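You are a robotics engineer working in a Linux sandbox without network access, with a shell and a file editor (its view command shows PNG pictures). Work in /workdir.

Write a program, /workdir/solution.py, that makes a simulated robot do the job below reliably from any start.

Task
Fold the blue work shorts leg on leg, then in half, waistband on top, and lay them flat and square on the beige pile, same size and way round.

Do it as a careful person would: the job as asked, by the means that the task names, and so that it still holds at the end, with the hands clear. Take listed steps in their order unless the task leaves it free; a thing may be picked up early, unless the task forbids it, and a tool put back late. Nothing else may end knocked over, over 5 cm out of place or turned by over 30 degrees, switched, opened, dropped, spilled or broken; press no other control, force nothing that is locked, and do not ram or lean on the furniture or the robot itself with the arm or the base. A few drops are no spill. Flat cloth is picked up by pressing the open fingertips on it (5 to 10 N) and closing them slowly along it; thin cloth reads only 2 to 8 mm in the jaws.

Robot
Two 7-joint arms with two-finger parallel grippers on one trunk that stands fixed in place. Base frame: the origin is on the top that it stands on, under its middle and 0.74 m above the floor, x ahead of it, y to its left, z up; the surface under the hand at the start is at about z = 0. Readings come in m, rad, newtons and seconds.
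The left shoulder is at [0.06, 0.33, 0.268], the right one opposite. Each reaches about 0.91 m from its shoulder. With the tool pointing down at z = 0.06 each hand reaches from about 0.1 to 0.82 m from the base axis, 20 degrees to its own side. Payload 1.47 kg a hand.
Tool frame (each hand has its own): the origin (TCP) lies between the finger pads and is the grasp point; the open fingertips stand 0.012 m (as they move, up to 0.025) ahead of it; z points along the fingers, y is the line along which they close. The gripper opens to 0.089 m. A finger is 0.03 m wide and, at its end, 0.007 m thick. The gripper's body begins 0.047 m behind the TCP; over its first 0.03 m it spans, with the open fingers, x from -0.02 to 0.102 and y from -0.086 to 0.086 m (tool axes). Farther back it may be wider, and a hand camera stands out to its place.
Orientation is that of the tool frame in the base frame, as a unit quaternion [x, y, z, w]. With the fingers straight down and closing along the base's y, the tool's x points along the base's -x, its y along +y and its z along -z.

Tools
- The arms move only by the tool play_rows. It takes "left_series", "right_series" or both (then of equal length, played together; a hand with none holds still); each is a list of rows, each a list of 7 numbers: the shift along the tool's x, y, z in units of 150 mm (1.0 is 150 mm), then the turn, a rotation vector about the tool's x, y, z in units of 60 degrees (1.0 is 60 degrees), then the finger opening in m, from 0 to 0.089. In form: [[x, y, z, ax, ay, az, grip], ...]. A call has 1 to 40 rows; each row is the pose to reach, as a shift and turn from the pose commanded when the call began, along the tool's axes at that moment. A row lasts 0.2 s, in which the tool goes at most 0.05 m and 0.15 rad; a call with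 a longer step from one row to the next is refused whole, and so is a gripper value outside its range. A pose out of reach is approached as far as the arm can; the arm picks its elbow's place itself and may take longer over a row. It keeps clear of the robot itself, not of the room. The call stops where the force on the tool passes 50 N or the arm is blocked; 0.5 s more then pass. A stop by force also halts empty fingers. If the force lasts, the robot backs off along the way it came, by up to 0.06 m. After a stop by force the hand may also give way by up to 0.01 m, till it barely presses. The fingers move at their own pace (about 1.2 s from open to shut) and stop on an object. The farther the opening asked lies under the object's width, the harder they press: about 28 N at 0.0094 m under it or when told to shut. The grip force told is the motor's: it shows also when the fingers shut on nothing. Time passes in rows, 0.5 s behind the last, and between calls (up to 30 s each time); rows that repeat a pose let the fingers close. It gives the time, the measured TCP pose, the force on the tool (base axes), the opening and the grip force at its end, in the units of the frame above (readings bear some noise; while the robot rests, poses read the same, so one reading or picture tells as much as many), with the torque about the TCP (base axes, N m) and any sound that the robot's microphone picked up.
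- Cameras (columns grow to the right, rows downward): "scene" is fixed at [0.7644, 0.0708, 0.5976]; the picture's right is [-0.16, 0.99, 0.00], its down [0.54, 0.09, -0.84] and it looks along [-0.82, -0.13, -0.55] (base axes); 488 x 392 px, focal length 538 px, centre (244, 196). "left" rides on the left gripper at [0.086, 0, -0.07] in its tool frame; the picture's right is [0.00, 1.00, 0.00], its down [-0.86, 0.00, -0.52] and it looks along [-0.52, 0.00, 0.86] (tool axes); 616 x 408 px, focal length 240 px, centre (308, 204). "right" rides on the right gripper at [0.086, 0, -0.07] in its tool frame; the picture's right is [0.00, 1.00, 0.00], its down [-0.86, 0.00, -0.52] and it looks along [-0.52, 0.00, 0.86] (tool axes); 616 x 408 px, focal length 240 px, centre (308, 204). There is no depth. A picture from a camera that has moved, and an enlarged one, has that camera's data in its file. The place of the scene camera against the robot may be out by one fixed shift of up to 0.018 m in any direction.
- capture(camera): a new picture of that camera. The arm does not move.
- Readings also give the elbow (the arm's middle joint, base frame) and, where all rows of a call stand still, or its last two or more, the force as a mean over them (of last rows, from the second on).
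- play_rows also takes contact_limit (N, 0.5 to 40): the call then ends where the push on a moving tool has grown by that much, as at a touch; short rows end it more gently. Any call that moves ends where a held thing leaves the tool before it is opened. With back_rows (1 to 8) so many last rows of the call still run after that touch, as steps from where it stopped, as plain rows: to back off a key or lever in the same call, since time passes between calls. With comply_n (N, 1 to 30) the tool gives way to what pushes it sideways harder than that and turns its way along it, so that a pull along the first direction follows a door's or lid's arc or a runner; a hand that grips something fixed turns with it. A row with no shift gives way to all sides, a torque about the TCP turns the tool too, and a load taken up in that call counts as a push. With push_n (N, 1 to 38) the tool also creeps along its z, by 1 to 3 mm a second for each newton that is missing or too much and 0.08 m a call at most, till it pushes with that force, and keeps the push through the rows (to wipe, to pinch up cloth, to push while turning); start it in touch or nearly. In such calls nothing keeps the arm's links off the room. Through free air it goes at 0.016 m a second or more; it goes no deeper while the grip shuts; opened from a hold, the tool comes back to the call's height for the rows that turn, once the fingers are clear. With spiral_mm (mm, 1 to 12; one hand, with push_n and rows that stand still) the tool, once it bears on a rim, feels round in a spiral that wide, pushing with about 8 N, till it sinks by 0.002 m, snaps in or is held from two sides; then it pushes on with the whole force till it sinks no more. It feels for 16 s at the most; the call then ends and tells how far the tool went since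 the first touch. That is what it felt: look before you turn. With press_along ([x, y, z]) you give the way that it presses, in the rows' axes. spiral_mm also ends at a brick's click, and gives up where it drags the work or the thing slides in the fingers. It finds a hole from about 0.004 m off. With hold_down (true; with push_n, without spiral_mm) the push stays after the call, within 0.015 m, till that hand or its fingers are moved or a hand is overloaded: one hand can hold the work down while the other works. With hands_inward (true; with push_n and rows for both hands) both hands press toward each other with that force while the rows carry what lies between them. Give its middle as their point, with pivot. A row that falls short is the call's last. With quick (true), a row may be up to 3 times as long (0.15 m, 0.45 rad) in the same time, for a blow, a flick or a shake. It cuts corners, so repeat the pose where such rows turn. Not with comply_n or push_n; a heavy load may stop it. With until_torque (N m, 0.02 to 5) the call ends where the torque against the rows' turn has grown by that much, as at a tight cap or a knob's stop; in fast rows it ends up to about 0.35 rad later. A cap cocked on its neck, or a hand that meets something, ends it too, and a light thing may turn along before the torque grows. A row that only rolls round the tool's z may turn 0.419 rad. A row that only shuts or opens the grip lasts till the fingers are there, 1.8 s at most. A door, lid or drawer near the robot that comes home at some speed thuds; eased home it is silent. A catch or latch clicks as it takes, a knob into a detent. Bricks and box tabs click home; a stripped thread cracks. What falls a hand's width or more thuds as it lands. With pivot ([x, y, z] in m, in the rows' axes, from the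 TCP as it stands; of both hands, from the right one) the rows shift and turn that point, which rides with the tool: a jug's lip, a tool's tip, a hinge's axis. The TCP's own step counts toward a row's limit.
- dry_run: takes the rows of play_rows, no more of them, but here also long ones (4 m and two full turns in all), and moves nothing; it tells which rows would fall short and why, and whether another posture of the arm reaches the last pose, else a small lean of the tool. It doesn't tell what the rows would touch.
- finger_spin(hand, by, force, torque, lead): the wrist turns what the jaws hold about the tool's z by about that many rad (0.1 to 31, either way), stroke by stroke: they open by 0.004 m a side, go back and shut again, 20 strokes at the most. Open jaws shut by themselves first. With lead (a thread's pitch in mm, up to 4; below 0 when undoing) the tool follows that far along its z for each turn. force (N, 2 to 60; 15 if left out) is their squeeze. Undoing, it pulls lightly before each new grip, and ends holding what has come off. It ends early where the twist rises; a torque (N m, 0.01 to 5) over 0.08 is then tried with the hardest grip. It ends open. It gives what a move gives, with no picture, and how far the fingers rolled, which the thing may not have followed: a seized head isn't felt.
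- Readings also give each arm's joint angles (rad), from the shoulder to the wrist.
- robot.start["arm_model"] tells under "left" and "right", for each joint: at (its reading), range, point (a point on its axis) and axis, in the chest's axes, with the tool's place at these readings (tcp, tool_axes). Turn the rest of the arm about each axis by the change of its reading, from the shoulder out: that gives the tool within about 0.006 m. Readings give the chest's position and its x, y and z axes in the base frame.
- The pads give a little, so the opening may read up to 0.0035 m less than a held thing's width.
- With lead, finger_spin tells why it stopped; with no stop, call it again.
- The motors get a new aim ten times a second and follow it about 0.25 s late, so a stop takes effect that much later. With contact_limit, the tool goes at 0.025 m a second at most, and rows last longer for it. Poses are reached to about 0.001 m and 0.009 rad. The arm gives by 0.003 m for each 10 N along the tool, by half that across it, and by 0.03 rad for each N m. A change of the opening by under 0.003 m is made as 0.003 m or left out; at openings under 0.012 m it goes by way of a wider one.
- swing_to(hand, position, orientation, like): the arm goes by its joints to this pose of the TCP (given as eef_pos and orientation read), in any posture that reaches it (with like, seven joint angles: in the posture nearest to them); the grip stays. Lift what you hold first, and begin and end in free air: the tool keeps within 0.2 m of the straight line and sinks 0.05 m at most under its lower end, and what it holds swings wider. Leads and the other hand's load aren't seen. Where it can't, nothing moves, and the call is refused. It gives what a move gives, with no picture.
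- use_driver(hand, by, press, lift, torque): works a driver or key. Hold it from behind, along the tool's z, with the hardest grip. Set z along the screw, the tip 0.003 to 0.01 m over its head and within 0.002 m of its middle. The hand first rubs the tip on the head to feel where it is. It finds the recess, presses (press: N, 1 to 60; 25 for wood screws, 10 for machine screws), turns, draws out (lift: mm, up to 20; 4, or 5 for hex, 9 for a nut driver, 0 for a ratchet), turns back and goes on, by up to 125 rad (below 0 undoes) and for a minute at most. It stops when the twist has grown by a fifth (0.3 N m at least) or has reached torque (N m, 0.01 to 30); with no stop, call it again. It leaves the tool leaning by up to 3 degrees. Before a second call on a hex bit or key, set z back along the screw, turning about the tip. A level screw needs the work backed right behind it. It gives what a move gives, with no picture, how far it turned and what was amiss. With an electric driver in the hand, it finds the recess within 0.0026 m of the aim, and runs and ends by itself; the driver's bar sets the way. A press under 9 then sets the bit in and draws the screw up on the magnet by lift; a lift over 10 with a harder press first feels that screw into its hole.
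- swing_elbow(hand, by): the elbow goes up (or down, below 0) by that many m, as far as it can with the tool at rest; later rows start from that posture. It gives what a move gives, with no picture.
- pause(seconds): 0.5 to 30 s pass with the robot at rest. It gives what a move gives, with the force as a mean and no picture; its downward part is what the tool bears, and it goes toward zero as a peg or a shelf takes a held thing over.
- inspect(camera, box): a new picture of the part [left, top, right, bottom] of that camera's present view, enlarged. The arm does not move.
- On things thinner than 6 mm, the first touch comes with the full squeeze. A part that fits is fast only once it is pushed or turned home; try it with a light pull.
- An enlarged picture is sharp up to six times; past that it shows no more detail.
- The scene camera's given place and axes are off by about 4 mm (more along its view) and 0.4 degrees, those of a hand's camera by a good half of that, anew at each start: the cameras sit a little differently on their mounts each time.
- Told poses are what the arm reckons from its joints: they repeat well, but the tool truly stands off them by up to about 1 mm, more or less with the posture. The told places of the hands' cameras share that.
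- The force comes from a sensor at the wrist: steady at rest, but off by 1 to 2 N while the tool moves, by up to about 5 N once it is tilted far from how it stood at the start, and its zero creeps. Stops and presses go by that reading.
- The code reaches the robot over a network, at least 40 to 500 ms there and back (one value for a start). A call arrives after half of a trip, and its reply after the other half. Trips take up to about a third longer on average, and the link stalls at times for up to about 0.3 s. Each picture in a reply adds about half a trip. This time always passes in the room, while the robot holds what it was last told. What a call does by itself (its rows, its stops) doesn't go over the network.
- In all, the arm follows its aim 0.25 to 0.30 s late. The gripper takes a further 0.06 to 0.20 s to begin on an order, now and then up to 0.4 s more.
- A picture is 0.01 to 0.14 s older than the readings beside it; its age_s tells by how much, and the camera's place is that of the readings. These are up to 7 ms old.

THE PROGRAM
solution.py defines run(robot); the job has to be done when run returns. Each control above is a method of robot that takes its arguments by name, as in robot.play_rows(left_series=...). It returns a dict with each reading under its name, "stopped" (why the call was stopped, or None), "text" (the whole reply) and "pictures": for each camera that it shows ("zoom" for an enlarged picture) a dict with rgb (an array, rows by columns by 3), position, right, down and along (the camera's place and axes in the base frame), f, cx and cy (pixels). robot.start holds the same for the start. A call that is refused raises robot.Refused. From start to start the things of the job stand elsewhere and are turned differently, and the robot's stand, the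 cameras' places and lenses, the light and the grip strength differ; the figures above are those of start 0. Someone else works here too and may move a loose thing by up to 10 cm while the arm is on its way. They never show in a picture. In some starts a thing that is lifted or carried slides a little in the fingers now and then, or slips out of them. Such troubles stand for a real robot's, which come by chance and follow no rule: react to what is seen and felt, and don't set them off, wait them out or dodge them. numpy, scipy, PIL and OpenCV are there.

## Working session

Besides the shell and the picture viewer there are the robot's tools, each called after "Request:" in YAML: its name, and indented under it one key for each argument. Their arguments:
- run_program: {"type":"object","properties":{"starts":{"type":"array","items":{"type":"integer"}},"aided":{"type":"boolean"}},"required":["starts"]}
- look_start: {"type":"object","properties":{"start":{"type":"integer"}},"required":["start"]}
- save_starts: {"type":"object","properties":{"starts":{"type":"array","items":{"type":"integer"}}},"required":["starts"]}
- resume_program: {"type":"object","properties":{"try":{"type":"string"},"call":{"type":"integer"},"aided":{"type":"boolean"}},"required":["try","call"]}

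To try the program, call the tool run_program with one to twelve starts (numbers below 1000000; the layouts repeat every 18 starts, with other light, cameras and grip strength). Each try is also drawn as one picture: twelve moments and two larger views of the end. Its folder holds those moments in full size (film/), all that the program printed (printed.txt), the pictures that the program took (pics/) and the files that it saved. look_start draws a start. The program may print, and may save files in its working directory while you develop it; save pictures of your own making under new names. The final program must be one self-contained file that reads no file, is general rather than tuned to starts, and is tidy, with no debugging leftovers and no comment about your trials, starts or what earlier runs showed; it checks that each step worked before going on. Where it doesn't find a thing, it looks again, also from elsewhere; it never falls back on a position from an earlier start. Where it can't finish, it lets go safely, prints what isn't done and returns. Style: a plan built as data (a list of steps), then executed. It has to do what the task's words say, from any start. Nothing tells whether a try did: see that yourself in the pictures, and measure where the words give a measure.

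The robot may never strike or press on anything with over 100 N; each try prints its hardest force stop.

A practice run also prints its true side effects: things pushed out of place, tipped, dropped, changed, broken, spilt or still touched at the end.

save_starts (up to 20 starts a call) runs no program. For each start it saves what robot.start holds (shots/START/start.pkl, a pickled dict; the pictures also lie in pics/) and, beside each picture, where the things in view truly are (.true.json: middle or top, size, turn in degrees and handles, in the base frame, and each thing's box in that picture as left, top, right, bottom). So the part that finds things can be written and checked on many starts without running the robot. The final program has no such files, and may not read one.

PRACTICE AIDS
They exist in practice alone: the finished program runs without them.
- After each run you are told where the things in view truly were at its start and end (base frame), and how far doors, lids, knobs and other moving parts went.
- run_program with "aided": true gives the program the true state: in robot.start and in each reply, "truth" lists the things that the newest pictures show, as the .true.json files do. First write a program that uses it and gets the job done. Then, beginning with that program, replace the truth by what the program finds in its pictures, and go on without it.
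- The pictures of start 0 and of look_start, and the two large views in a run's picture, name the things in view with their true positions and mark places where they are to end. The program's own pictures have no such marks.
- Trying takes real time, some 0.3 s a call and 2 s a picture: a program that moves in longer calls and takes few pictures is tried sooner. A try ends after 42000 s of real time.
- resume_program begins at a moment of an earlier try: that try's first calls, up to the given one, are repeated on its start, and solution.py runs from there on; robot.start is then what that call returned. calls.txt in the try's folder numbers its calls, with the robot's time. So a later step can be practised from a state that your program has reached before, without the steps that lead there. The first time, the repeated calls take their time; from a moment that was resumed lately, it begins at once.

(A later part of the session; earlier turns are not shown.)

```bash
cd /workdir; cat dev/exp.py dev/dbg.py dev/mockrun.py; cat dev/tops.py dev/mont.py; ls /tmp/*.py
```

```text
from job import *
from dbg import *
class Aided(Job):
    def note(self, *a): self.spy.log(*a)
    def own(self):
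        b = self.spy.blue(); return np.array(b["own_corners"] + [b["neck"]])
    def by_side(self, a, b):
        v = left_of(self.laid[1])
        return dict(zip(HANDS, (a, b) if (a - b) @ v > 0 else (b, a)))
def run(robot, dry=False):
    spy = robot if dry == "mock" else Spy(robot)
    try: main(spy)
    except Exception: spy.log(traceback.format_exc()); print(traceback.format_exc())
def main(spy):
    job = Aided(spy); job.spy = spy
    k = START // 18
    job.first_angle = [0.0, 2.0, 4.0][k % 3]; job.shaking = k % 2
    rig = job.rig
    def tag(t): spy.tag = t; spy.log("==", t)
    def drop():
        for h in list(job.held):
            if rig.read(h, "width") < 0.001: job.held.discard(h)
        if len(job.held) == 2: job.release([job.near])
        if job.held:
            h = list(job.held)[0]; o = OTHER[h]
            w = rig.where(o); w[1] = job.spot[1] + 0.28 * SIDE[o]; w[2] = max(w[2], 0.3)
            rig.move({o: [job.arm[o].pose(w[:3])], h: [job.arm[h].pose([*job.hang_pose(h)[:2], max(0.5, min(rig.where(h)[2], 0.7))])]}, 0.3, ease=True)
            rig.move({h: [job.hang_pose(h)]}, 0.3, ease=True)
    tag("round"); job.look_round()
    for attempt in range(3):
        try:
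            if not job.held:
                if attempt: tag("heap"); job.survey()
                tag("pick"); job.pick_up()
            holder = list(job.held)[0]
            tag("tipA"); job.take_lowest(OTHER[holder], rig.where(holder)[2] - 0.4); job.hand_over(OTHER[holder])
            tag("tipB"); span = job.take_lowest(holder, 0.33); spy.log("span", span)
            tag("wide"); job.spread_wide(span)
            own = job.own(); middle, axis, half = job.laid
            ends = [frame(middle, axis, (0, s * half)) for s in (1, -1)]
            names = ["HHWW"[np.argmin(np.linalg.norm(own[:4, :2] - e, axis=1))] for e in ends]
            spy.log("held were", names, [np.linalg.norm(own[:4, :2] - e, axis=1).min() for e in ends])
            if names != ["H", "H"]:
                tag("wide2"); tips = job.by_side(own[0, :2], own[1, :2]); job.pinch_corners(tips)
                job.lift(middle + 0.24 * axis, axis, 0.25, 0.46, 0.8); job.spread_wide(0.64); own = job.own()
            tag("waist"); job.lay_by_waist(job.by_side(own[2, :2], own[3, :2])); own = job.own()
            if np.linalg.norm(own[2] - own[3]) < 0.31 or np.linalg.norm(own[0] - own[1]) < 0.42:
                tag("waist2"); job.lay_by_waist(job.by_side(own[2, :2], own[3, :2])); own = job.own()
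            rig.picture(job.near)
            W = job.by_side(own[2, :2], own[3, :2])
            tag("legs"); job.fold_legs(W[job.carrier], W[OTHER[job.carrier]]); own = job.own()
            tag("pile"); job.onto_pile(own[4, :2], own[2:4, :2].mean(0))
            spy.log("end", job.spy.truth)
            return
        except Trouble as e:
            spy.log("TROUBLE", e)
            if spy.last["t"] > 110: break
            drop()
    job.release(HANDS); job.survey()
"""logging wrapper for practice runs"""
import os, pickle, sys, json, traceback
import numpy as np, cv2
START = int(os.getcwd().split("start")[-1].split("_")[0]) if "start" in os.getcwd() else -1
np.set_printoptions(precision=3, suppress=True, linewidth=220)
class Spy:
    def __init__(s, robot):
        s.robot, s.start, s.Refused = robot, robot.start, robot.Refused
        s.truth = robot.start.get("truth"); s.n = 0; s.tag = ""; s.last = robot.start; s.f = open("log.txt", "w")
    def log(s, *a):
        print(f"[{s.n} t{s.last['t']}]", *a, file=s.f, flush=True)
    def blue(s):
        b = [t for t in s.truth or [] if "blue" in t["name"]]
        return b[0] if b else None
    def __getattr__(s, name):
        fn = getattr(s.robot, name)
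        def call(**kw):
            s.n += 1
            r = fn(**kw)
            if r.get("truth") and name in ("capture", "inspect"): s.truth = r["truth"]
            if "t" in r:
                s.last = r
                hs = [h for h in ("left", "right") if h + "_series" in kw or kw.get("hand") == h]
                rows = len(kw.get("left_series") or kw.get("right_series") or [])
                s.log("  .", name, rows or kw.get("by", ""), *(f"{h[0]} p{np.array(r[h+'_eef_pos'])} F{r[h+'_wrist_force']} w{r[h+'_width']} q{np.round(r[h+'_joint angles'],2)}" for h in hs), r["stopped"] or "")
                odd = [l for l in r["text"].split("\n") if ":" not in l[:24] or "sound" in l[:24]]
                if odd: s.log("  ..", " | ".join(odd)[:400])
            for cam, p in (r.get("pictures") or {}).items():
                n = f"s{s.n:03d}_{cam}_{s.tag}"
                cv2.imwrite(n + ".png", np.ascontiguousarray(np.asarray(p["rgb"])[..., ::-1]))
                pickle.dump(dict(p, truth=r.get("truth"), last={k: v for k, v in s.last.items() if k not in ("pictures", "text")}), open(n + ".pkl", "wb"))
                b = s.blue() if r.get("truth") else None
                s.log("pic", n, b and {k: b[k] for k in ("own_corners", "neck", "lies_open", "top_z")})
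            return r
        return call
"""runs exp.py on the kinematic stand-in, with ideal outcomes"""
import sys, glob, json, pickle
sys.path.insert(0, "/workdir/dev"); sys.path.insert(0, "/tmp")
import exp, job as J
from exp import *
from kin import Mock
from t2 import report
TABLES = {0: (0.29, -0.175, 0), 1: (0.25, 0.11, 0), 16: (0.25, 0.11, 0), 2: (0.265, 0.115, -45), 14: (0.265, 0.115, -45), 7: (0.2, -0.13, 0), 11: (0.2, -0.13, 0), 4: (0.25, 0.015, 0), 5: (0.25, 0.015, 0), 10: (0.25, 0.015, 0)}
def setup(layout):
    m = Mock(layout); m.last = {"t": 0}; m.truth = None
    m.log = lambda *a: (print("   ", *a) if a[0] in ("round", "place", "TROUBLE") else None)
    th = [t for f in glob.glob(f"/workdir/shots/{layout if layout != 12 else 3}/pics/*.true.json") for t in json.load(open(f))["things"]]
    pile = [t for t in th if "beige" in t["name"] and t["centre"][2] > 0.02][0]; heap = [t for t in th if "blue" in t["name"]][0]
    x, y, a = TABLES.get(layout, (0.25, -0.085, 0))
    J.table_tone = lambda p: (0, 150)
    J.find_table = lambda *k: Box([x, y], toward(math.radians(a)), [0.7, 1.1])
    J.find_pile = lambda *k: (Box(pile["centre"][:2], toward(math.radians(pile["yaw"] - 90)), [0.27, 0.3]), 1)
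    Rig.picture = lambda s, c: None
    state = {}
    def shape():
        j = state["job"]; t = m.tag
        if t in ("round", "heap"): return np.array(heap["centre"][:2]) + [[0.1, 0.1], [0.1, -0.1], [-0.1, -0.1], [-0.1, 0.1]], None
        mid, ax, half = j.laid
        if t.startswith("wide"):
            P = frame(mid, ax, [(0, half + 0.02), (0.34, 0.15), (0.34, -0.15), (0, -half - 0.02)]); return P, [P[0], P[3], P[1], P[2], P[1]]
        if t.startswith("waist"):
            P = frame(mid, ax, OUTLINE - [0.015, 0]); return P, [P[4], P[8], P[0], P[-1], mid]
        s = -SIDE[j.carrier]
        P = frame(mid, ax, (np.r_[OUTLINE[:7], [(0, 0)]] - [0.015, 0]) * [1, s]); return P, [P[4], P[4], P[0], P[0], P[-1]]
    def mask(*k):
        P, own = shape(); state["own"] = own
        im = np.zeros(GRID.shape[:2], np.uint8); cv2.fillPoly(im, [((P - GRID[0, 0]) / CELL)[:, ::-1].astype(np.int32)], 1); return im > 0
    J.cloth_mask = mask
    Aided.own = lambda s: np.c_[np.array(state["own"]), np.zeros(5)]
    init = Job.__init__
    def ini(s, r): init(s, r); state["job"] = s
    Aided.__init__ = ini
    def find_tip(s, hand, height):
        top = s.rig.where(OTHER[hand]); axis = top[:2]; tip = np.r_[axis + [0.05, 0.05], height - 0.13]
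        for shift in (0.19, -0.06): s.rig.move({hand: [s.side_pose(hand, [axis[0] + shift, axis[1] + 0.25 * SIDE[hand], height], 1.25)]}, 0.4)
        s.rig.move({hand: [s.side_pose(hand, [tip[0], axis[1] + 0.25 * SIDE[hand], tip[2] + 0.03]), s.side_pose(hand, tip + [0.0, 0.14 * SIDE[hand], 0.02])]}, 0.3)
        return tip
    Aided.find_tip = find_tip
    def tension(s, axis):
        d = np.linalg.norm(s.rig.where("left")[:2] - s.rig.where("right")[:2]); return 5 * (d > (0.63 if m.tag.startswith("wide") else 0.33))
    Aided.tension = tension
    return m
def detail(m):
    import os
    h = os.environ.get("H")
    if not h: return
    arm = Arm(m.start, h); last = None
    for tag, t, q, err in m.trace[::int(os.environ.get("S", 3))]:
        if h not in err or tag not in os.environ.get("T", tag): continue
        tcp, tool, P, A = arm.forward(q[h]); L = arm.links(q[h]); hi = L[L[:, 2] > 0.535]
        print(f"{tag} {t:5.1f} tcp{np.round(tcp,2)} el{np.round(P[3],2)} wr{np.round(P[4],2)} y{(hi[:,1]*SIDE[h]).max() if len(hi) else 0:5.2f} sw{arm.swivel(q[h]):5.2f} q{np.round(q[h],1)} e{err[h][0]:.3f}")
if __name__ == "__main__":
    for layout in map(int, sys.argv[1:]):
        print("LAYOUT", layout); m = setup(layout); exp.START = layout + 18; exp.run(m, "mock"); report(m); detail(m); print(getattr(m, "swings", []))
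import sys, glob, os
sys.path.insert(0, "/workdir/dev")
from base import *
# usage: tops.py run pattern [res] [starts]: top views (one row a start) with true corners marked
res = float(sys.argv[3]) if len(sys.argv) > 3 else 0.0025
X, Y = (0.0, 0.72), eval(os.environ.get("YR", "(-0.55, 0.4)"))
rows = []
for d in sorted(glob.glob(f"/workdir/runs/{sys.argv[1]}*"), key=lambda d: int(d.split("start")[-1].split("_")[0])):
    if len(sys.argv) > 4 and d.split("start")[-1] not in sys.argv[4].split(","): continue
    row = []
    for f in sorted(sum((glob.glob(f"{d}/s*{p}*.pkl") for p in sys.argv[2].split(",")), [])):
        p = pickle.load(open(f, "rb"))
        im = np.clip(ortho(p, 0.01, X, Y, res) * 1.3, 0, 255).astype(np.uint8)
        for t in p.get("truth") or []:
            if "blue" in t["name"]:
                for c, n in zip(t["own_corners"] + [t["neck"]], ["H", "H", "W", "W", "N"]):
                    q = (int((Y[1] - c[1]) / res), int((X[1] - c[0]) / res))
                    cv2.circle(im, q, 2, (255, 0, 0), -1); cv2.putText(im, n, (q[0] + 3, q[1]), 0, 0.4, (255, 255, 0), 1)
        cv2.putText(im, d.split("start")[-1] + " " + os.path.basename(f)[:-4], (4, 16), 0, 0.5, (255, 0, 0), 2)
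        row.append(im)
    if row: rows.append(row)
cols = int(os.environ.get("COLS", 0))
if cols:
    al = sum(rows, []); rows = [al[i:i + cols] for i in range(0, len(al), cols)]
n = max(map(len, rows))
save("/tmp/m.png", np.vstack([np.hstack(r + [0 * r[0]] * (n - len(r))) for r in rows]))
import sys, glob, cv2, numpy as np, os
# usage: mont.py run_dir_glob pattern [cols] [width]
d = sorted(glob.glob(f"/workdir/runs/{sys.argv[1]}*"))[-1]
pat = sys.argv[2] if len(sys.argv) > 2 else "pics/*.png"
fs = [f for f in sorted(glob.glob(d + "/" + pat)) if not os.path.basename(f).startswith("000_")]
cols = int(sys.argv[3]) if len(sys.argv) > 3 else 4
W = int(sys.argv[4]) if len(sys.argv) > 4 else 480
if len(sys.argv) > 5:
    a, b = sys.argv[5].split(":"); fs = fs[int(a) if a else None:int(b) if b else None]
ims = [cv2.imread(f) for f in fs]
H = int(max(W * i.shape[0] / i.shape[1] for i in ims))
M = np.zeros((H * ((len(ims) + cols - 1) // cols), W * cols, 3), np.uint8)
for k, (f, i) in enumerate(zip(fs, ims)):
    i = cv2.resize(i, (W, int(W * i.shape[0] / i.shape[1])), interpolation=cv2.INTER_AREA)
    i = np.clip(i * 1.25, 0, 255).astype(np.uint8)
    cv2.putText(i, os.path.basename(f)[:-4], (4, 16), 0, 0.55, (0, 255, 255), 2)
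    M[k // cols * H:k // cols * H + i.shape[0], k % cols * W:(k % cols + 1) * W] = i
cv2.imwrite("/tmp/m.png", M); print(d, len(fs))
/tmp/t1.py
/tmp/t2.py
/tmp/t3.py
/tmp/t4.py
/tmp/t5.py
/tmp/t6.py
/tmp/t7.py
/tmp/t8.py
```

```bash
cd /workdir; YR="(-0.7,0.5)" COLS=5 python3 dev/tops.py 011 "t_round,t_wide,t_waist,t_legs,t_pile" 0.003 21,76; ls runs/011_start76; cat dev/base.py | head -60; cat dev/kin.py; cat /tmp/t2.py
```

```text
calls.txt
film
film.png
log.txt
pics
printed.txt
s003_left_round.pkl
s003_left_round.png
s004_right_round.pkl
s004_right_round.png
s013_left_tipA.pkl
s013_left_tipA.png
s015_left_tipA.pkl
s015_left_tipA.png
s017_left_tipA.pkl
s017_left_tipA.png
s027_right_tipB.pkl
s027_right_tipB.png
s029_right_tipB.pkl
s029_right_tipB.png
s031_right_tipB.pkl
s031_right_tipB.png
s046_right_wide.pkl
s046_right_wide.png
s061_right_waist.pkl
s061_right_waist.png
s062_left_waist.pkl
s062_left_waist.png
s070_right_legs.pkl
s070_right_legs.png
s075_scene_pile.pkl
s075_scene_pile.png
s077_scene_pile.pkl
s077_scene_pile.png
s079_scene_pile.pkl
s079_scene_pile.png
s085_right_pile.pkl
s085_right_pile.png
s086_left_pile.pkl
s086_left_pile.png
solution.py
import math, time, pickle
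import numpy as np
import cv2
from scipy.spatial.transform import Rotation as Rot, Slerp

HANDS = ("left", "right")
OPEN = 0.089
DOWN = np.array([[-1.0, 0, 0], [0, 1, 0], [0, 0, -1]])

def rz(a): return Rot.from_rotvec([0, 0, a]).as_matrix()
def ry(a): return Rot.from_rotvec([0, a, 0]).as_matrix()
def rx(a): return Rot.from_rotvec([a, 0, 0]).as_matrix()
def down(yaw=0.0, pitch=0.0):
    """pitch>0: fingers lean back towards the camera side (camera looks more straight down)"""
    return rz(yaw) @ ry(pitch) @ DOWN

class Chain:
    def __init__(s, start, h):
        m = start["arm_model"][h]
        s.at = np.array(m["at"]); s.range = np.array(m["range"])
        s.point = np.array(m["point"]) + start["chest position"]
        s.axis = np.array(m["axis"]); s.axis /= np.linalg.norm(s.axis, axis=1)[:, None]
        s.tcp = np.array(m["tcp"]) + start["chest position"]
        s.tool = Rot.from_matrix(np.array(m["tool_axes"]).T).as_matrix()
        s.side = 1 if h == "left" else -1
    def fk(s, q):
        Rs = Rot.from_rotvec(s.axis * (q - s.at)[:, None]).as_matrix()
        R, t = np.eye(3), np.zeros(3)
        P, A = [], []
        for j in range(7):
            P.append(R @ s.point[j] + t); A.append(R @ s.axis[j])
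            t = R @ (s.point[j] - Rs[j] @ s.point[j]) + t
            R = R @ Rs[j]
        return R @ s.tcp + t, R @ s.tool, np.array(P), np.array(A)
    def solve(s, p, R, q):
        q = np.array(q, float)
        for it in range(60):
            pe, Re, P, A = s.fk(q)
            e = np.r_[p - pe, 0.3 * Rot.from_matrix(R @ Re.T).as_rotvec()]
            J = np.r_[np.cross(A, pe - P).T, 0.3 * A.T]
            Ji = J.T @ np.linalg.inv(J @ J.T + 1e-4 * np.eye(6))
            pull = np.zeros(7); pull[2] = -q[2]
            pull += 3 * (np.clip(q, s.range[:, 0] + 0.4, s.range[:, 1] - 0.4) - q)
            dq = Ji @ e + (np.eye(7) - Ji @ J) @ pull * (0.5 if it < 45 else 0)
            q = np.clip(q + dq * min(1, 0.4 / max(abs(dq).max(), 1e-9)), s.range[:, 0] + 0.05, s.range[:, 1] - 0.05)
            if abs(dq).max() < 2e-3 and np.linalg.norm(e) < 1e-3: break
        return q, np.linalg.norm(e)
    def posture(s, p, R):
        p = np.array(p, float)
        w = p - 0.2 * R[:, 2] - s.point[0]
        q1 = -s.side * math.atan2(w[1], w[0])
        best = None
        for q5, q6, q7 in ((0, 1.3, 0), (0, 1.3, 2), (0, 1.3, -2), (1.5, 1.2, 1.5), (1.5, 1.2, -1.5), (-1.5, 1.2, 1.5), (-1.5, 1.2, -1.5), (0, -0.8, 0), (0, -0.8, 2), (0, -0.8, -2)):
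            q, e = s.solve(p, R, [q1, 0, 0, 1.6, q5, q6, q7])
            cost = 1000 * max(e - 0.002, 0) + abs(q[2]) + 0.3 * abs(q[4]) + 0.2 * abs(q[6]) + 0.5 * abs(q[0] - q1) + 0.5 * max(0.3 - q[5], 0)
            if best is None or cost < best[0]: best = (cost, q, e)
            if cost < 0.6: break
        return best[1], best[2]

class Arms:
"""kinematic stand-in for the robot: least-norm tracking of rows"""
import sys, pickle, math
sys.path.insert(0, "/workdir/dev")
import numpy as np
from scipy.spatial.transform import Rotation as Rot
from base import Chain, HANDS
class Refused(Exception): pass
def track(ch, q, p, R, n=4):
    for it in range(n):
        pe, Re, P, A = ch.fk(q)
        e = np.r_[p - pe, 0.3 * Rot.from_matrix(R @ Re.T).as_rotvec()]
        J = np.r_[np.cross(A, pe - P).T, 0.3 * A.T]
        dq = J.T @ np.linalg.solve(J @ J.T + 1e-4 * np.eye(6), e)
        q = np.clip(q + dq * min(1, 0.2 / max(abs(dq).max(), 1e-9)), ch.range[:, 0], ch.range[:, 1])
        if np.linalg.norm(e) < 5e-4: break
    pe, Re, P, A = ch.fk(q)
    return q, np.linalg.norm(np.r_[p - pe, 0.3 * Rot.from_matrix(R @ Re.T).as_rotvec()])
class Mock:
    Refused = Refused
    def __init__(s, layout):
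        s.start = pickle.load(open(f"/workdir/shots/{layout}/start.pkl", "rb"))
        s.ch = {h: Chain(s.start, h) for h in HANDS}
        s.q = {h: np.array(s.start[h + "_joint angles"]) for h in HANDS}
        s.w = {h: 0.089 for h in HANDS}
        s.t = 0; s.trace = []; s.tag = ""
    def reply(s):
        r = dict(stopped=None, text="", t=round(s.t, 1), pictures={})
        for h in HANDS:
            p, R, P, A = s.ch[h].fk(s.q[h])
            r.update({h + "_eef_pos": list(p), h + "_orientation": list(Rot.from_matrix(R).as_quat()), h + "_wrist_force": [0, 0, 0], h + "_width": max(s.w[h], 0.004),
                      h + "_grip_force": 0, h + "_joint angles": list(s.q[h]), h + "_elbow": list(P[3])})
        return r
    def play_rows(s, left_series=None, right_series=None, quick=False, **kw):
        ser = {h: v for h, v in (("left", left_series), ("right", right_series)) if v}
        assert len({len(v) for v in ser.values()}) == 1
        n = len(next(iter(ser.values()))); assert 1 <= n <= 40
        base = {h: s.ch[h].fk(s.q[h])[:2] for h in ser}; prev = dict(base); k = 3 if quick else 1
        for i in range(n):
            err = {}
            for h, v in ser.items():
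                p0, R0 = base[h]; r = np.array(v[i])
                p = p0 + R0 @ r[:3] * 0.15; R = R0 @ Rot.from_rotvec(r[3:6] * math.pi / 3).as_matrix()
                d = Rot.from_matrix(prev[h][1].T @ R).as_rotvec()
                if np.linalg.norm(p - prev[h][0]) > 0.05 * k or np.linalg.norm(d) > 0.15 * k: raise Refused(f"step too long {h} {i}")
                assert 0 <= r[6] <= 0.089
                q0 = s.q[h]
                for f in (0.5, 1): s.q[h], e = track(s.ch[h], s.q[h], prev[h][0] + f * (p - prev[h][0]), prev[h][1] @ Rot.from_rotvec(f * d).as_matrix())
                err[h] = (e, abs(s.q[h] - q0).max())
                prev[h] = (p, R); s.w[h] = r[6]
            s.t += 0.2; s.trace.append((s.tag, s.t, dict(s.q), err))
        s.t += 0.8
        return s.reply()
    def swing_to(s, hand, position, orientation, like):
        q0 = s.q[hand]
        q, e = track(s.ch[hand], np.array(like), np.array(position), Rot.from_quat(orientation).as_matrix(), 30)
        for f in np.linspace(0.1, 1, 10):
            s.q[hand] = q0 + f * (q - q0); s.trace.append((s.tag, s.t, dict(s.q), {hand: (e, 0)}))
        s.t += 3
        return s.reply()
    def swing_elbow(s, hand, by):
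        from core import Arm, as_pose
        a = Arm(s.start, hand); q = s.q[hand]; tcp, tool, P, A = a.forward(q); pose = as_pose(tcp, tool, 0); z = P[3, 2] + by
        sw = a.swivel(q); d = 0.02 * np.sign(sw) * (1 if by < 0 else -1)
        for i in range(100):
            sw += d; q = a.solve(q, pose, sw)[0]
            if (a.forward(q)[2][3, 2] - z) * by >= 0 or abs(sw) < 0.02: break
        s.q[hand] = q; s.t += 2; s.swings = getattr(s, "swings", []) + [(s.tag, round(by, 3))]
        return s.reply()
    def pause(s, seconds): s.t += seconds; return s.reply()
import sys; sys.path.insert(0,'/workdir/dev')
from core import *
from kin import Mock
np.set_printoptions(precision=2,suppress=True,linewidth=200)
L,R="left","right"
def report(m):
    tags=[]
    for t in m.trace:
        if not tags or tags[-1][0]!=t[0]: tags.append((t[0],[]))
        tags[-1][1].append(t)
    arm={h:Arm(m.start,h) for h in HANDS}
    for tag,tr in tags:
        s=f"{tag:10s} t{tr[-1][1]:5.1f}"
        for h in HANDS:
            if not any(h in t[3] for t in tr): s+=" "*78; continue
            ym=-9; pole=9
            for t in tr:
                tcp,_,P,A=arm[h].forward(t[2][h])
                pts=np.concatenate([np.linspace(a,b,8) for a,b in ((P[0],P[2]),(P[2],P[3]),(P[3],P[4]),(P[4],P[6]),(P[6],tcp))])
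                hi=pts[(pts[:,2]>0.535)]
                if len(hi): ym=max(ym,(hi[:,1]*SIDE[h]).max())
                pole=min(pole,np.linalg.norm(pts[:,:2]-[-0.02,0],axis=1).min())
            e=max(t[3][h][0] for t in tr if h in t[3]); v=max(t[3][h][1] for t in tr if h in t[3])
            q=tr[-1][2][h]
            s+=f" | {h[0]} y{ym:5.2f} pole{pole:4.2f} e{e:5.3f} v{v:4.2f} sw{arm[h].swivel(q):5.2f} "+" ".join(f"{x:4.1f}" for x in q)
        print(s)
def side(h,p,tilt=1.35):
    d=np.array([0,-SIDE[h]])
    return np.r_[p,tilt*d,SIDE[h]*math.pi/2]
if __name__=="__main__":
    m=Mock(7); a=Rig(m); P={h:a.arm[h].pose for h in HANDS}
    sw=float(sys.argv[1]); a.fence={L:(np.array([0,1.]),float(sys.argv[2]))}
    m.tag='init'; a.swing(R,P[R]([0.4,-0.3,0.35]),0); a.swing(L,P[L]([0.42,0.1,0.3]),sw)
    m.tag='survey'; a.move({R:[np.r_[0.4,-0.25,0.5,0.27,0,0]]},0.45)
    m.tag='pinch'; a.move({R:[P[R]([0.3,-0.25,0.13]),P[R]([0.3,-0.25,0.03])]},0.45)
    m.tag='hang'; a.move({R:[P[R]([0.3,-0.25,0.13]),P[R]([0.36,-0.15,0.55]),P[R]([0.36,-0.15,0.85])]},0.35)
    m.tag='look1'; a.move({L:[side(L,[0.54,0.1,0.45],1.2)]},0.45)
    m.tag='look2'; a.move({L:[side(L,[0.32,0.1,0.45],1.2)]},0.45)
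    m.tag='grasp'; a.move({L:[side(L,[0.36,-0.03,0.35]),side(L,[0.36,-0.15,0.35])]},0.2)
    m.tag='swap'; a.move({L:[side(L,[0.36,-0.02,0.6]),P[L]([0.36,-0.12,0.85],0)],R:[P[R]([0.36,-0.3,0.65]),side(R,[0.4,-0.38,0.58],0.6)]},0.3)
    m.tag='look1'; a.move({R:[side(R,[0.54,-0.4,0.3],1.2)]},0.45)
    m.tag='look2'; a.move({R:[side(R,[0.32,-0.4,0.3],1.2)]},0.45)
    m.tag='grasp'; a.move({R:[side(R,[0.36,-0.27,0.18]),side(R,[0.36,-0.15,0.18])]},0.2)
    m.tag='spread'; a.move({L:[P[L]([0.5,0.0,0.65],0.3),P[L]([0.6,0.08,0.45],0.7)],R:[side(R,[0.5,-0.4,0.35],0.8),P[R]([0.6,-0.56,0.45],-0.8)]},0.3)
    m.tag='lay'; a.move({L:[P[L]([0.3,0.08,0.12],0.7),P[L]([0.17,0.08,0.07],0.7)],R:[P[R]([0.3,-0.56,0.12],-0.8),P[R]([0.17,-0.56,0.05],-0.8)]},0.2)
    m.tag='survey'; a.move({L:[P[L]([0.2,0.08,0.17],0.7),P[L]([0.4,0.12,0.25])],R:[P[R]([0.2,-0.56,0.17],-0.8),np.r_[0.4,-0.25,0.5,0.27,0,0]]},0.45)
    m.tag='pinchW'; a.move({L:[P[L]([0.45,-0.12,0.13],-0.8),P[L]([0.45,-0.12,0.03],-0.8)],R:[P[R]([0.45,-0.38,0.13],0.8),P[R]([0.45,-0.38,0.03],0.8)]},0.3)
    m.tag='liftW'; a.move({L:[P[L]([0.45,-0.08,0.4],-0.4),P[L]([0.65,-0.05,0.58],0)],R:[P[R]([0.45,-0.38,0.4],0.4),P[R]([0.65,-0.4,0.58],0)]},0.3)
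    m.tag='layW'; a.move({L:[P[L]([0.4,-0.05,0.2],0.7),P[L]([0.24,-0.05,0.04],0.7)],R:[P[R]([0.4,-0.4,0.2],-0.7),P[R]([0.24,-0.4,0.04],-0.7)]},0.2)
    m.tag='survey'; a.move({L:[P[L]([0.24,-0.05,0.17],0.7),P[L]([0.4,0.12,0.25])],R:[P[R]([0.24,-0.4,0.17],-0.7),np.r_[0.4,-0.25,0.5,0.27,0,0]]},0.45)
    m.tag='fold'; a.move({R:[P[R]([0.24,-0.4,0.13],-0.8),P[R]([0.24,-0.4,0.03],-0.8),P[R]([0.24,-0.22,0.17],0),P[R]([0.24,-0.05,0.04],0.8),P[R]([0.24,-0.05,0.14],0.8)]},0.2)
    m.tag='pinchN'; a.move({L:[P[L]([0.24,-0.05,0.13],0.8),P[L]([0.24,-0.05,0.03],0.8)],R:[P[R]([0.24,-0.21,0.13],-0.8),P[R]([0.24,-0.21,0.03],-0.8)]},0.3)
    m.tag='liftN'; a.move({L:[P[L]([0.35,0,0.4],0.8),P[L]([0.2,0.15,0.6],0.8)],R:[P[R]([0.35,-0.16,0.4],-0.8),P[R]([0.22,-0.02,0.6],-0.8)]},0.3)
    m.tag='drape'; a.move({L:[P[L]([0.45,0.25,0.3],0.8),P[L]([0.2,0.18,0.06],0.8)],R:[P[R]([0.49,0.08,0.3],-0.8),P[R]([0.24,0.01,0.06],-0.8)]},0.2)
    report(m); print(m.swings)
```

View /tmp/m.png

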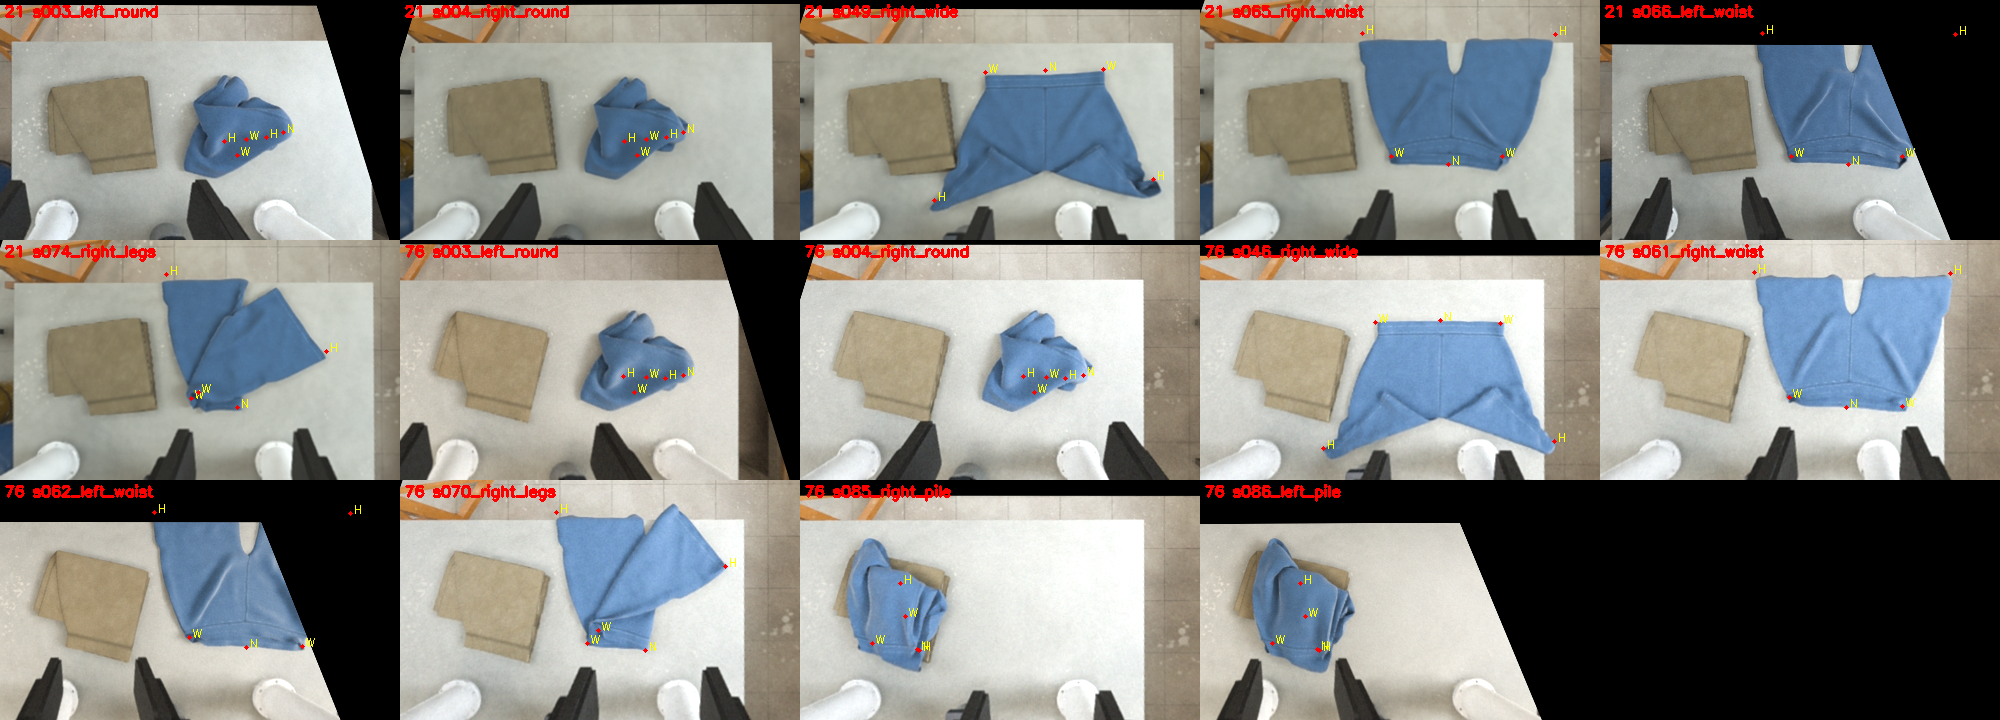

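```bash
cd /workdir; sed -n 40,90p runs/011_start76/calls.txt | cut -c1-200; grep -v "  \.\." runs/011_start76/log.txt | sed -n '/== waist/,$p' | cut -c1-330; cat runs/011_start76/printed.txt | head -30; nproc
```

```text
40 93.7 s play_rows
41 95.6 s play_rows
42 96.9 s swing_elbow
43 99.2 s play_rows
44 103.0 s swing_to
45 105.8 s swing_to
46 106.1 s capture
47 107.9 s swing_elbow
48 110.5 s play_rows
49 112.0 s play_rows
50 116.7 s play_rows
51 121.0 s play_rows
52 122.2 s play_rows
53 123.4 s play_rows
54 124.6 s play_rows
55 127.0 s play_rows
56 132.1 s play_rows
57 134.9 s play_rows
58 136.4 s play_rows
59 138.8 s swing_to
60 141.5 s swing_to
61 141.8 s capture
62 142.4 s capture
63 145.4 s play_rows
64 147.7 s play_rows
65 155.6 s play_rows
66 161.1 s play_rows
67 163.0 s play_rows
68 164.4 s play_rows
69 166.9 s swing_to
70 167.3 s capture
71 170.5 s play_rows
72 172.0 s play_rows
73 180.8 s play_rows
74 184.8 s play_rows
75 185.1 s capture
76 190.1 s play_rows
77 190.4 s capture
78 196.2 s play_rows
79 196.6 s capture
80 201.0 s play_rows
81 202.9 s play_rows
82 204.2 s play_rows
83 206.0 s swing_to
84 209.4 s swing_to
85 209.7 s capture
86 210.3 s capture
[46 t105.8] == waist
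[47 t107.9]   . swing_elbow -0.04246110985359114 l p[0.34  0.202 0.383] F[-0.2, 0.2, -0.1] w0.0499 q[-0.58 -0.99  0.57  2.23  0.51  1.57 -0.13] 
[48 t110.5]   . play_rows 7 l p[ 0.46  -0.043  0.1  ] F[0.0, 0.0, -0.1] w0.0499 q[-1.47 -0.74  2.04  1.85  0.77  1.05 -0.49] r p[ 0.456 -0.389  0.1  ] F[-0.5, -0.2, 0.0] w0.0496 q[ 1.12 -0.07 -1.27  2.47 -0.1   0.69 -0.95] 
[49 t112.0]   . play_rows 3 l p[ 0.462 -0.041  0.034] F[0.1, 0.1, 0.1] w0.0499 q[-1.54 -0.85  2.15  1.86  0.88  0.95 -0.56] r p[ 0.456 -0.388  0.033] F[-0.5, 0.1, 0.0] w0.0496 q[ 0.89  0.3  -0.98  2.49  0.51  0.54 -1.39] 
[50 t116.7]   . play_rows 5 l p[ 0.461 -0.045  0.028] F[-1.8, -4.2, 6.0] w0.0032 q[-1.55 -0.86  2.16  1.86  0.91  0.93 -0.56] r p[ 0.457 -0.385  0.028] F[-1.2, 4.2, 5.7] w0.0032 q[ 0.86  0.33 -0.95  2.48  0.54  0.54 -1.41] 
[50 t116.7] pinch {'left': (array([ 0.461, -0.045,  0.028]), array(0.003)), 'right': (array([ 0.457, -0.385,  0.028]), array(0.003))}
[50 t116.7] place (np.float64(0.43041842454999), (array([ 0.26, -0.24]), array([1., 0.])))
[51 t121.0]   . play_rows 14 l p[ 0.461 -0.102  0.576] F[0.2, -0.2, -2.0] w0.0029 q[-1.32 -0.39  1.67  1.08  0.58  1.41 -0.04] r p[ 0.458 -0.38   0.579] F[-0.1, 0.1, -1.4] w0.0032 q[ 0.93 -0.17 -0.84  1.13 -0.18  1.92 -0.6 ] 
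[52 t122.2]   . play_rows 1 l p[ 0.46  -0.087  0.579] F[-0.1, -0.2, -1.7] w0.0029 q[-1.29 -0.36  1.64  1.1   0.55  1.43 -0.06] r p[ 0.46  -0.394  0.579] F[-0.5, -0.1, -1.1] w0.0032 q[ 0.91 -0.14 -0.89  1.11 -0.15  1.92 -0.64] 
[52 t122.2] stretch 0.15250000000000002 0.05 0.15000000000000002
[53 t123.4]   . play_rows 1 l p[ 0.46  -0.075  0.581] F[-0.3, -0.9, -1.6] w0.0029 q[-1.3  -0.36  1.64  1.08  0.54  1.47 -0.05] r p[ 0.46  -0.404  0.58 ] F[-0.2, 0.4, -1.4] w0.0032 q[ 0.9  -0.13 -0.91  1.1  -0.15  1.93 -0.69] 
[53 t123.4] stretch 0.16500000000000004 0.65 0.15000000000000002
[54 t124.6]   . play_rows 1 l p[ 0.46  -0.065  0.58 ] F[-0.2, -4.0, -1.7] w0.0032 q[-1.27 -0.34  1.61  1.09  0.52  1.48 -0.07] r p[ 0.461 -0.415  0.581] F[-0.1, 3.9, -0.9] w0.0032 q[ 0.89 -0.14 -0.92  1.11 -0.15  1.91 -0.7 ] 
[54 t124.6] stretch 0.17750000000000005 3.95 0.15000000000000002
[55 t127.0]   . play_rows 7 l p[ 0.68  -0.065  0.579] F[-0.3, -2.7, -1.7] w0.0029 q[-1.88 -0.6   1.94  1.06  0.91  0.81 -0.42] r p[ 0.679 -0.416  0.58 ] F[-0.6, 2.7, -1.1] w0.0032 q[ 0.65  0.29 -1.06  1.09  0.38  1.2  -0.91] 
[56 t132.1]   . play_rows 21 l p[ 0.263 -0.065  0.039] F[1.2, -4.6, 1.2] w0.0032 q[-0.89 -0.61  2.    2.29  0.85  0.76 -0.1 ] r p[ 0.262 -0.408  0.037] F[0.9, 5.2, 1.0] w0.0032 q[ 0.4  -0.53 -0.99  2.99 -0.69  0.73 -0.51] 
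[57 t134.9]   . play_rows 1 l p[ 0.264 -0.066  0.04 ] F[-0.1, 0.3, 0.1] w0.0504 q[-0.89 -0.61  2.    2.29  0.86  0.76 -0.1 ] r p[ 0.262 -0.407  0.037] F[-0.2, 0.2, 0.3] w0.0504 q[ 0.4  -0.53 -0.99  2.99 -0.69  0.73 -0.51] 
[58 t136.4]   . play_rows 3 l p[ 0.261 -0.065  0.138] F[-0.2, -0.1, 0.0] w0.0504 q[-0.59 -0.49  1.61  2.24  0.6   0.97  0.06] r p[ 0.262 -0.41   0.139] F[-0.1, -0.4, 0.1] w0.0504 q[ 0.32 -0.91 -0.7   2.86 -0.53  1.24 -0.5 ] 
[59 t138.8]   . swing_to  l p[0.339 0.202 0.383] F[-0.2, 0.0, -0.1] w0.0504 q[-0.17 -0.83  0.4   2.26  0.26  1.44  0.13] 
[60 t141.5]   . swing_to  r p[ 0.367 -0.24   0.589] F[-0.7, 0.1, 0.1] w0.0504 q[ 0.37 -0.4  -0.    1.41 -0.1   1.87  0.32] 
[61 t141.5] pic s061_right_waist {'own_corners': [[0.62, -0.55, -0.066], [0.623, 0.036, -0.092], [0.248, -0.069, 0.029], [0.221, -0.406, 0.013]], 'neck': [0.218, -0.24, 0.005], 'lies_open': 0.82, 'top_z': 0.031}
[62 t141.5] pic s062_left_waist {'own_corners': [[0.62, -0.55, -0.066], [0.623, 0.036, -0.092], [0.248, -0.069, 0.029], [0.221, -0.406, 0.013]], 'neck': [0.218, -0.24, 0.005], 'lies_open': 0.82, 'top_z': 0.031}
[62 t141.5] == legs
[63 t145.4]   . play_rows 6 r p[ 0.238 -0.397  0.101] F[-0.3, 0.0, 0.2] w0.0504 q[-0.13 -0.75 -0.26  3.01 -0.21  1.03  0.82] 
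[64 t147.7]   . play_rows 3 r p[ 0.237 -0.395  0.033] F[-0.1, 0.2, 0.4] w0.0504 q[-0.08 -0.36 -0.33  3.02 -0.18  0.72  0.78] 
[65 t155.6]   . play_rows 5 r p[ 0.237 -0.395  0.03 ] F[0.8, 1.9, 6.5] w0.0045 q[-0.08 -0.34 -0.34  3.02 -0.18  0.7   0.76] 
[65 t155.6] pinch {'right': (array([ 0.237, -0.395,  0.03 ]), array(0.004))}
[66 t161.1]   . play_rows 23 r p[ 0.26  -0.081  0.038] F[-0.3, -0.5, 0.4] w0.004 q[ 0.77 -0.07  0.13  2.78  0.04  0.44  0.02] 
[67 t163.0]   . play_rows 1 r p[ 0.26  -0.082  0.038] F[-0.6, 0.1, 0.5] w0.0496 q[ 0.77 -0.07  0.13  2.78  0.04  0.44  0.02] 
[68 t164.4]   . play_rows 3 r p[ 0.26  -0.081  0.14 ] F[-0.2, -0.2, 0.0] w0.0496 q[ 0.77 -0.39  0.12  2.69  0.07  0.84 -0.01] 
[69 t166.9]   . swing_to  r p[ 0.366 -0.241  0.589] F[-0.2, 0.2, 0.3] w0.0496 q[ 0.35 -0.4   0.01  1.41 -0.1   1.87  0.32] 
[70 t166.9] pic s070_right_legs {'own_corners': [[0.46, -0.477, 0.014], [0.623, 0.032, -0.092], [0.231, -0.062, 0.017], [0.269, -0.095, 0.024]], 'neck': [0.21, -0.237, 0.01], 'lies_open': 0.6, 'top_z': 0.032}
[70 t166.9] == pile
[71 t170.5]   . play_rows 6 l p[ 0.264 -0.096  0.101] F[-0.1, 0.1, 0.0] w0.0563 q[-0.78 -0.7   1.78  2.15  0.84  1.02  1.27] r p[ 0.229 -0.222  0.1  ] F[0.0, -0.3, 0.3] w0.0557 q[ 0.24 -0.76  0.4   3.    0.32  1.    1.3 ] 
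[72 t172.0]   . play_rows 3 l p[ 0.265 -0.093  0.032] F[-0.1, 0.3, -0.1] w0.0563 q[-0.9  -0.79  1.97  2.16  0.98  0.9   1.2 ] r p[ 0.229 -0.224  0.034] F[0.3, -0.6, 3.4] w0.056 q[ 0.15 -0.37  0.5   3.    0.28  0.7   1.33] 
[73 t180.8]   . play_rows 5 l p[ 0.266 -0.097  0.03 ] F[1.6, -4.0, 5.9] w0.0051 q[-0.91 -0.79  1.98  2.16  1.01  0.88  1.18] r p[ 0.23  -0.224  0.03 ] F[1.4, 2.7, 5.8] w0.0032 q[ 0.16 -0.36  0.5   3.01  0.29  0.67  1.33] 
[73 t180.8] pinch {'right': (array([ 0.23 , -0.224,  0.03 ]), array(0.003)), 'left': (array([ 0.266, -0.097,  0.03 ]), array(0.005))}
[74 t184.8]   . play_rows 15 l p[ 0.383 -0.18   0.615] F[-0.3, -0.1, -2.1] w0.0048 q[-1.16 -0.45  1.57  1.03  0.75  1.35  1.5 ] r p[ 0.383 -0.305  0.617] F[0.2, 0.4, -1.0] w0.0024 q[ 0.04 -0.22  0.03  1.1   0.    2.06  0.87] 
[75 t184.8] pic s075_scene_pile {'own_corners': [[0.488, -0.19, 0.149], [0.432, -0.279, 0.018], [0.301, -0.241, 0.418], [0.392, -0.185, 0.603]], 'neck': [0.379, -0.301, 0.584], 'lies_open': 0.13, 'top_z': 0.617}
[76 t190.1]   . play_rows 15 l p[0.223 0.274 0.615] F[-0.1, 0.1, -1.4] w0.0048 q[-0.32 -0.47  0.23  1.16  0.17  2.43  0.58] r p[0.192 0.146 0.615] F[-0.5, -0.3, -0.7] w0.0024 q[ 0.18 -0.08  1.03  1.11  0.1   1.56  2.29] 
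[77 t190.1] pic s077_scene_pile {'own_corners': [[0.276, 0.245, 0.144], [0.222, 0.138, 0.037], [0.145, 0.244, 0.414], [0.226, 0.276, 0.602]], 'neck': [0.189, 0.165, 0.585], 'lies_open': 0.12, 'top_z': 0.617}
[78 t196.2]   . play_rows 20 l p[0.496 0.207 0.313] F[-0.2, 0.2, -0.7] w0.0048 q[-0.36 -0.11  0.6   1.9   0.06  1.34  0.78] r p[0.463 0.082 0.313] F[-0.2, -0.3, -0.1] w0.0024 q[ 0.18  0.47  0.85  1.33 -0.35  1.49  2.05] 
[79 t196.2] pic s079_scene_pile {'own_corners': [[0.409, 0.199, 0.034], [0.213, 0.139, 0.045], [0.369, 0.167, 0.133], [0.5, 0.209, 0.299]], 'neck': [0.455, 0.088, 0.28], 'lies_open': 0.29, 'top_z': 0.314}
[80 t201.0]   . play_rows 17 l p[0.239 0.272 0.077] F[0.3, -0.4, 0.6] w0.0048 q[-0.14 -0.68  0.56  3.    0.4   0.98  0.57] r p[0.208 0.144 0.077] F[0.7, 0.4, 0.9] w0.0029 q[ 0.45  0.45  0.86  2.1  -0.48  0.79  2.65] 
[81 t202.9]   . play_rows 1 l p[0.239 0.272 0.077] F[-0.1, 0.3, 0.3] w0.0504 q[-0.14 -0.68  0.56  3.    0.4   0.98  0.57] r p[0.207 0.143 0.076] F[-0.5, -0.2, 0.3] w0.0496 q[ 0.45  0.45  0.86  2.11 -0.49  0.78  2.66] 
[82 t204.2]   . play_rows 2 l p[0.239 0.272 0.14 ] F[0.0, 0.4, 0.1] w0.0504 q[-0.16 -0.87  0.48  2.9   0.34  1.27  0.55] r p[0.207 0.143 0.14 ] F[-0.1, 0.1, 0.2] w0.0499 q[ 0.36  0.31  0.96  2.07 -0.33  0.91  2.55] 
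[83 t206.0]   . swing_to  l p[0.341 0.202 0.383] F[-0.1, 0.1, -0.2] w0.0504 q[-0.18 -0.82  0.4   2.26  0.26  1.45  0.13] 
[84 t209.4]   . swing_to  r p[ 0.296 -0.22   0.589] F[-0.2, -0.3, 0.4] w0.0499 q[ 0.6  -0.55 -0.    1.49 -0.17  1.95  0.52] 
[85 t209.4] pic s085_right_pile {'own_corners': [[0.409, 0.199, 0.033], [0.21, 0.141, 0.041], [0.312, 0.185, 0.064], [0.231, 0.281, 0.05]], 'neck': [0.213, 0.147, 0.048], 'lies_open': 0.28, 'top_z': 0.099}
[86 t209.4] pic s086_left_pile {'own_corners': [[0.409, 0.199, 0.033], [0.21, 0.141, 0.041], [0.312, 0.185, 0.064], [0.231, 0.281, 0.05]], 'neck': [0.213, 0.147, 0.048], 'lies_open': 0.28, 'top_z': 0.099}
[86 t209.4] end [{'name': 'blue work shorts', 'centre': [0.337, 0.199, 0.052], 'corners': [[0.539, 0.273, 0.038], [0.264, 0.315, 0.039], [0.149, 0.139, 0.019], [0.356, 0.052, 0.038]], 'top_z': 0.099, 'own_corners': [[0.409, 0.199, 0.033], [0.21, 0.141, 0.041], [0.312, 0.185, 0.064], [0.231, 0.281, 0.05]], 'lies_open': 0.28, 'nec
2
```

```bash
cd /workdir; python3 - <<'E'
import pickle,json,glob
p=pickle.load(open('runs/011_start76/s061_right_waist.pkl','rb'))
for t in p['truth']: print(json.dumps(t)[:900])
print(p['last'].keys())
s=pickle.load(open('shots/4/start.pkl','rb')); print(s.keys())
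E
grep -h "pinch" runs/011_*/log.txt | cut -c1-220; grep -h "took\|span" runs/011_*/log.txt | cut -c1-100
```

```text
{"name": "blue work shorts", "centre": [0.447, -0.249, -0.003], "corners": [[0.635, 0.031, -0.076], [0.242, -0.063, 0.019], [0.207, -0.413, 0.005], [0.633, -0.547, -0.062]], "top_z": 0.031, "own_corners": [[0.62, -0.55, -0.066], [0.623, 0.036, -0.092], [0.248, -0.069, 0.029], [0.221, -0.406, 0.013]], "lies_open": 0.82, "neck": [0.218, -0.24, 0.005]}
{"name": "folded beige work shorts", "centre": [0.349, 0.238, 0.024], "size": [0.317, 0.278, 0.016], "yaw": 78.0, "tilt": 0, "foot_top_z": [0.016, 0.032]}
{"name": "folded beige work shorts", "centre": [0.351, 0.228, 0.008], "size": [0.317, 0.278, 0.016], "yaw": 75.0, "tilt": 0, "foot_top_z": [-0.003, 0.018]}
dict_keys(['stopped', 't', 'left_eef_pos', 'left_orientation', 'left_wrist_force', 'left_wrist_torque', 'left_width', 'left_grip_force', 'left_joint angles', 'left_elbow', 'right_eef_pos', 'right_orientation', 'right_wrist_force', 'right_wrist_torque', 'right_width', 'right_grip_force', 'right_joint angles', 'right_elbow', 'chest position', 'chest axes', 'truth'])
dict_keys(['stopped', 'text', 't', 'left_eef_pos', 'left_orientation', 'left_wrist_force', 'left_wrist_torque', 'left_width', 'left_grip_force', 'left_joint angles', 'left_elbow', 'right_eef_pos', 'right_orientation', 'right_wrist_force', 'right_wrist_torque', 'right_width', 'right_grip_force', 'right_joint angles', 'right_elbow', 'chest position', 'chest axes', 'pictures', 'arm_model'])
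[9 t23.4] pinch {'right': (array([ 0.295, -0.101,  0.032]), array(0.002))}
[9 t19.4] pinch {'right': (array([ 0.238, -0.086,  0.033]), array(0.009))}
[53 t114.8] pinch {'left': (array([ 0.486, -0.072,  0.028]), array(0.003)), 'right': (array([ 0.496, -0.398,  0.03 ]), array(0.004))}
[69 t151.6] pinch {'right': (array([ 0.266, -0.393,  0.03 ]), array(0.008))}
[77 t174.6] pinch {'right': (array([ 0.233, -0.201,  0.054]), array(0.)), 'left': (array([ 0.267, -0.111,  0.036]), array(0.011))}
[77 t174.6] TROUBLE the pinch caught nothing
[9 t15.9] pinch {'right': (array([ 0.322, -0.254,  0.04 ]), array(0.004))}
[69 t130.3] pinch {'left': (array([ 0.141, -0.026,  0.028]), array(0.004)), 'right': (array([ 0.415, -0.346,  0.031]), array(0.002))}
[84 t164.8] pinch {'left': (array([ 0.468, -0.222,  0.028]), array(0.004)), 'right': (array([ 0.473, -0.416,  0.03 ]), array(0.006))}
[98 t198.4] pinch {'left': (array([ 0.222, -0.175,  0.029]), array(0.004)), 'right': (array([ 0.305, -0.393,  0.029]), array(0.006))}
[112 t235.2] pinch {'right': (array([ 0.27 , -0.442,  0.029]), array(0.006))}
[9 t18.3] pinch {'right': (array([ 0.479, -0.074,  0.031]), array(0.004))}
[65 t120.9] pinch {'left': (array([0.362, 0.092, 0.027]), array(0.004)), 'right': (array([ 0.261, -0.371,  0.03 ]), array(0.004))}
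[82 t165.4] pinch {'left': (array([0.419, 0.181, 0.028]), array(0.)), 'right': (array([ 0.572, -0.087,  0.028]), array(0.005))}
[82 t165.4] TROUBLE the pinch caught nothing
[9 t23.3] pinch {'right': (array([ 0.268, -0.082,  0.031]), array(0.005))}
[50 t116.7] pinch {'left': (array([ 0.461, -0.045,  0.028]), array(0.003)), 'right': (array([ 0.457, -0.385,  0.028]), array(0.003))}
[65 t155.6] pinch {'right': (array([ 0.237, -0.395,  0.03 ]), array(0.004))}
[73 t180.8] pinch {'right': (array([ 0.23 , -0.224,  0.03 ]), array(0.003)), 'left': (array([ 0.266, -0.097,  0.03 ]), array(0.005))}
[9 t27.1] pinch {'left': (array([ 0.144, -0.047,  0.032]), array(0.004))}
[43 t94.6] pinch {'left': (array([0.267, 0.309, 0.028]), array(0.01)), 'right': (array([ 0.222, -0.062,  0.042]), array(0.011))}
[57 t127.2] pinch {'left': (array([0.489, 0.024, 0.028]), array(0.003)), 'right': (array([ 0.222, -0.131,  0.028]), array(0.005))}
[70 t160.3] pinch {'left': (array([0.266, 0.14 , 0.031]), array(0.008)), 'right': (array([ 0.257, -0.123,  0.046]), array(0.011))}
[84 t191.8] pinch {'left': (array([0.257, 0.149, 0.032]), array(0.006))}
[92 t209.3] pinch {'left': (array([ 0.309, -0.043,  0.036]), array(0.004)), 'right': (array([ 0.26 , -0.14 ,  0.045]), array(0.011))}
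[18 t41.0] took 0.0081
[28 t58.7] took 0.0
[38 t78.5] took 0.0
[48 t98.4] took 0.0
[21 t42.1] took 0.0039
[34 t70.7] took 0.0036
[34 t70.7] span 0.6353103650972493
[20 t36.6] took 0.0048
[30 t53.5] took 0.0
[41 t72.1] took 0.0048
[52 t95.3] took 0.0032
[52 t95.3] span 0.5092392954201395
[18 t32.6] took 0.0068
[28 t48.2] took 0.0
[38 t64.4] took 0.0065
[48 t81.9] took 0.0047
[48 t81.9] span 0.513030457185536
[20 t46.0] took 0.004
[33 t76.1] took 0.0048
[33 t76.1] span 0.6414811688584474
[18 t43.9] took 0.0057
[28 t62.5] took 0.0017
[28 t62.5] span 0.4902345051095446
```

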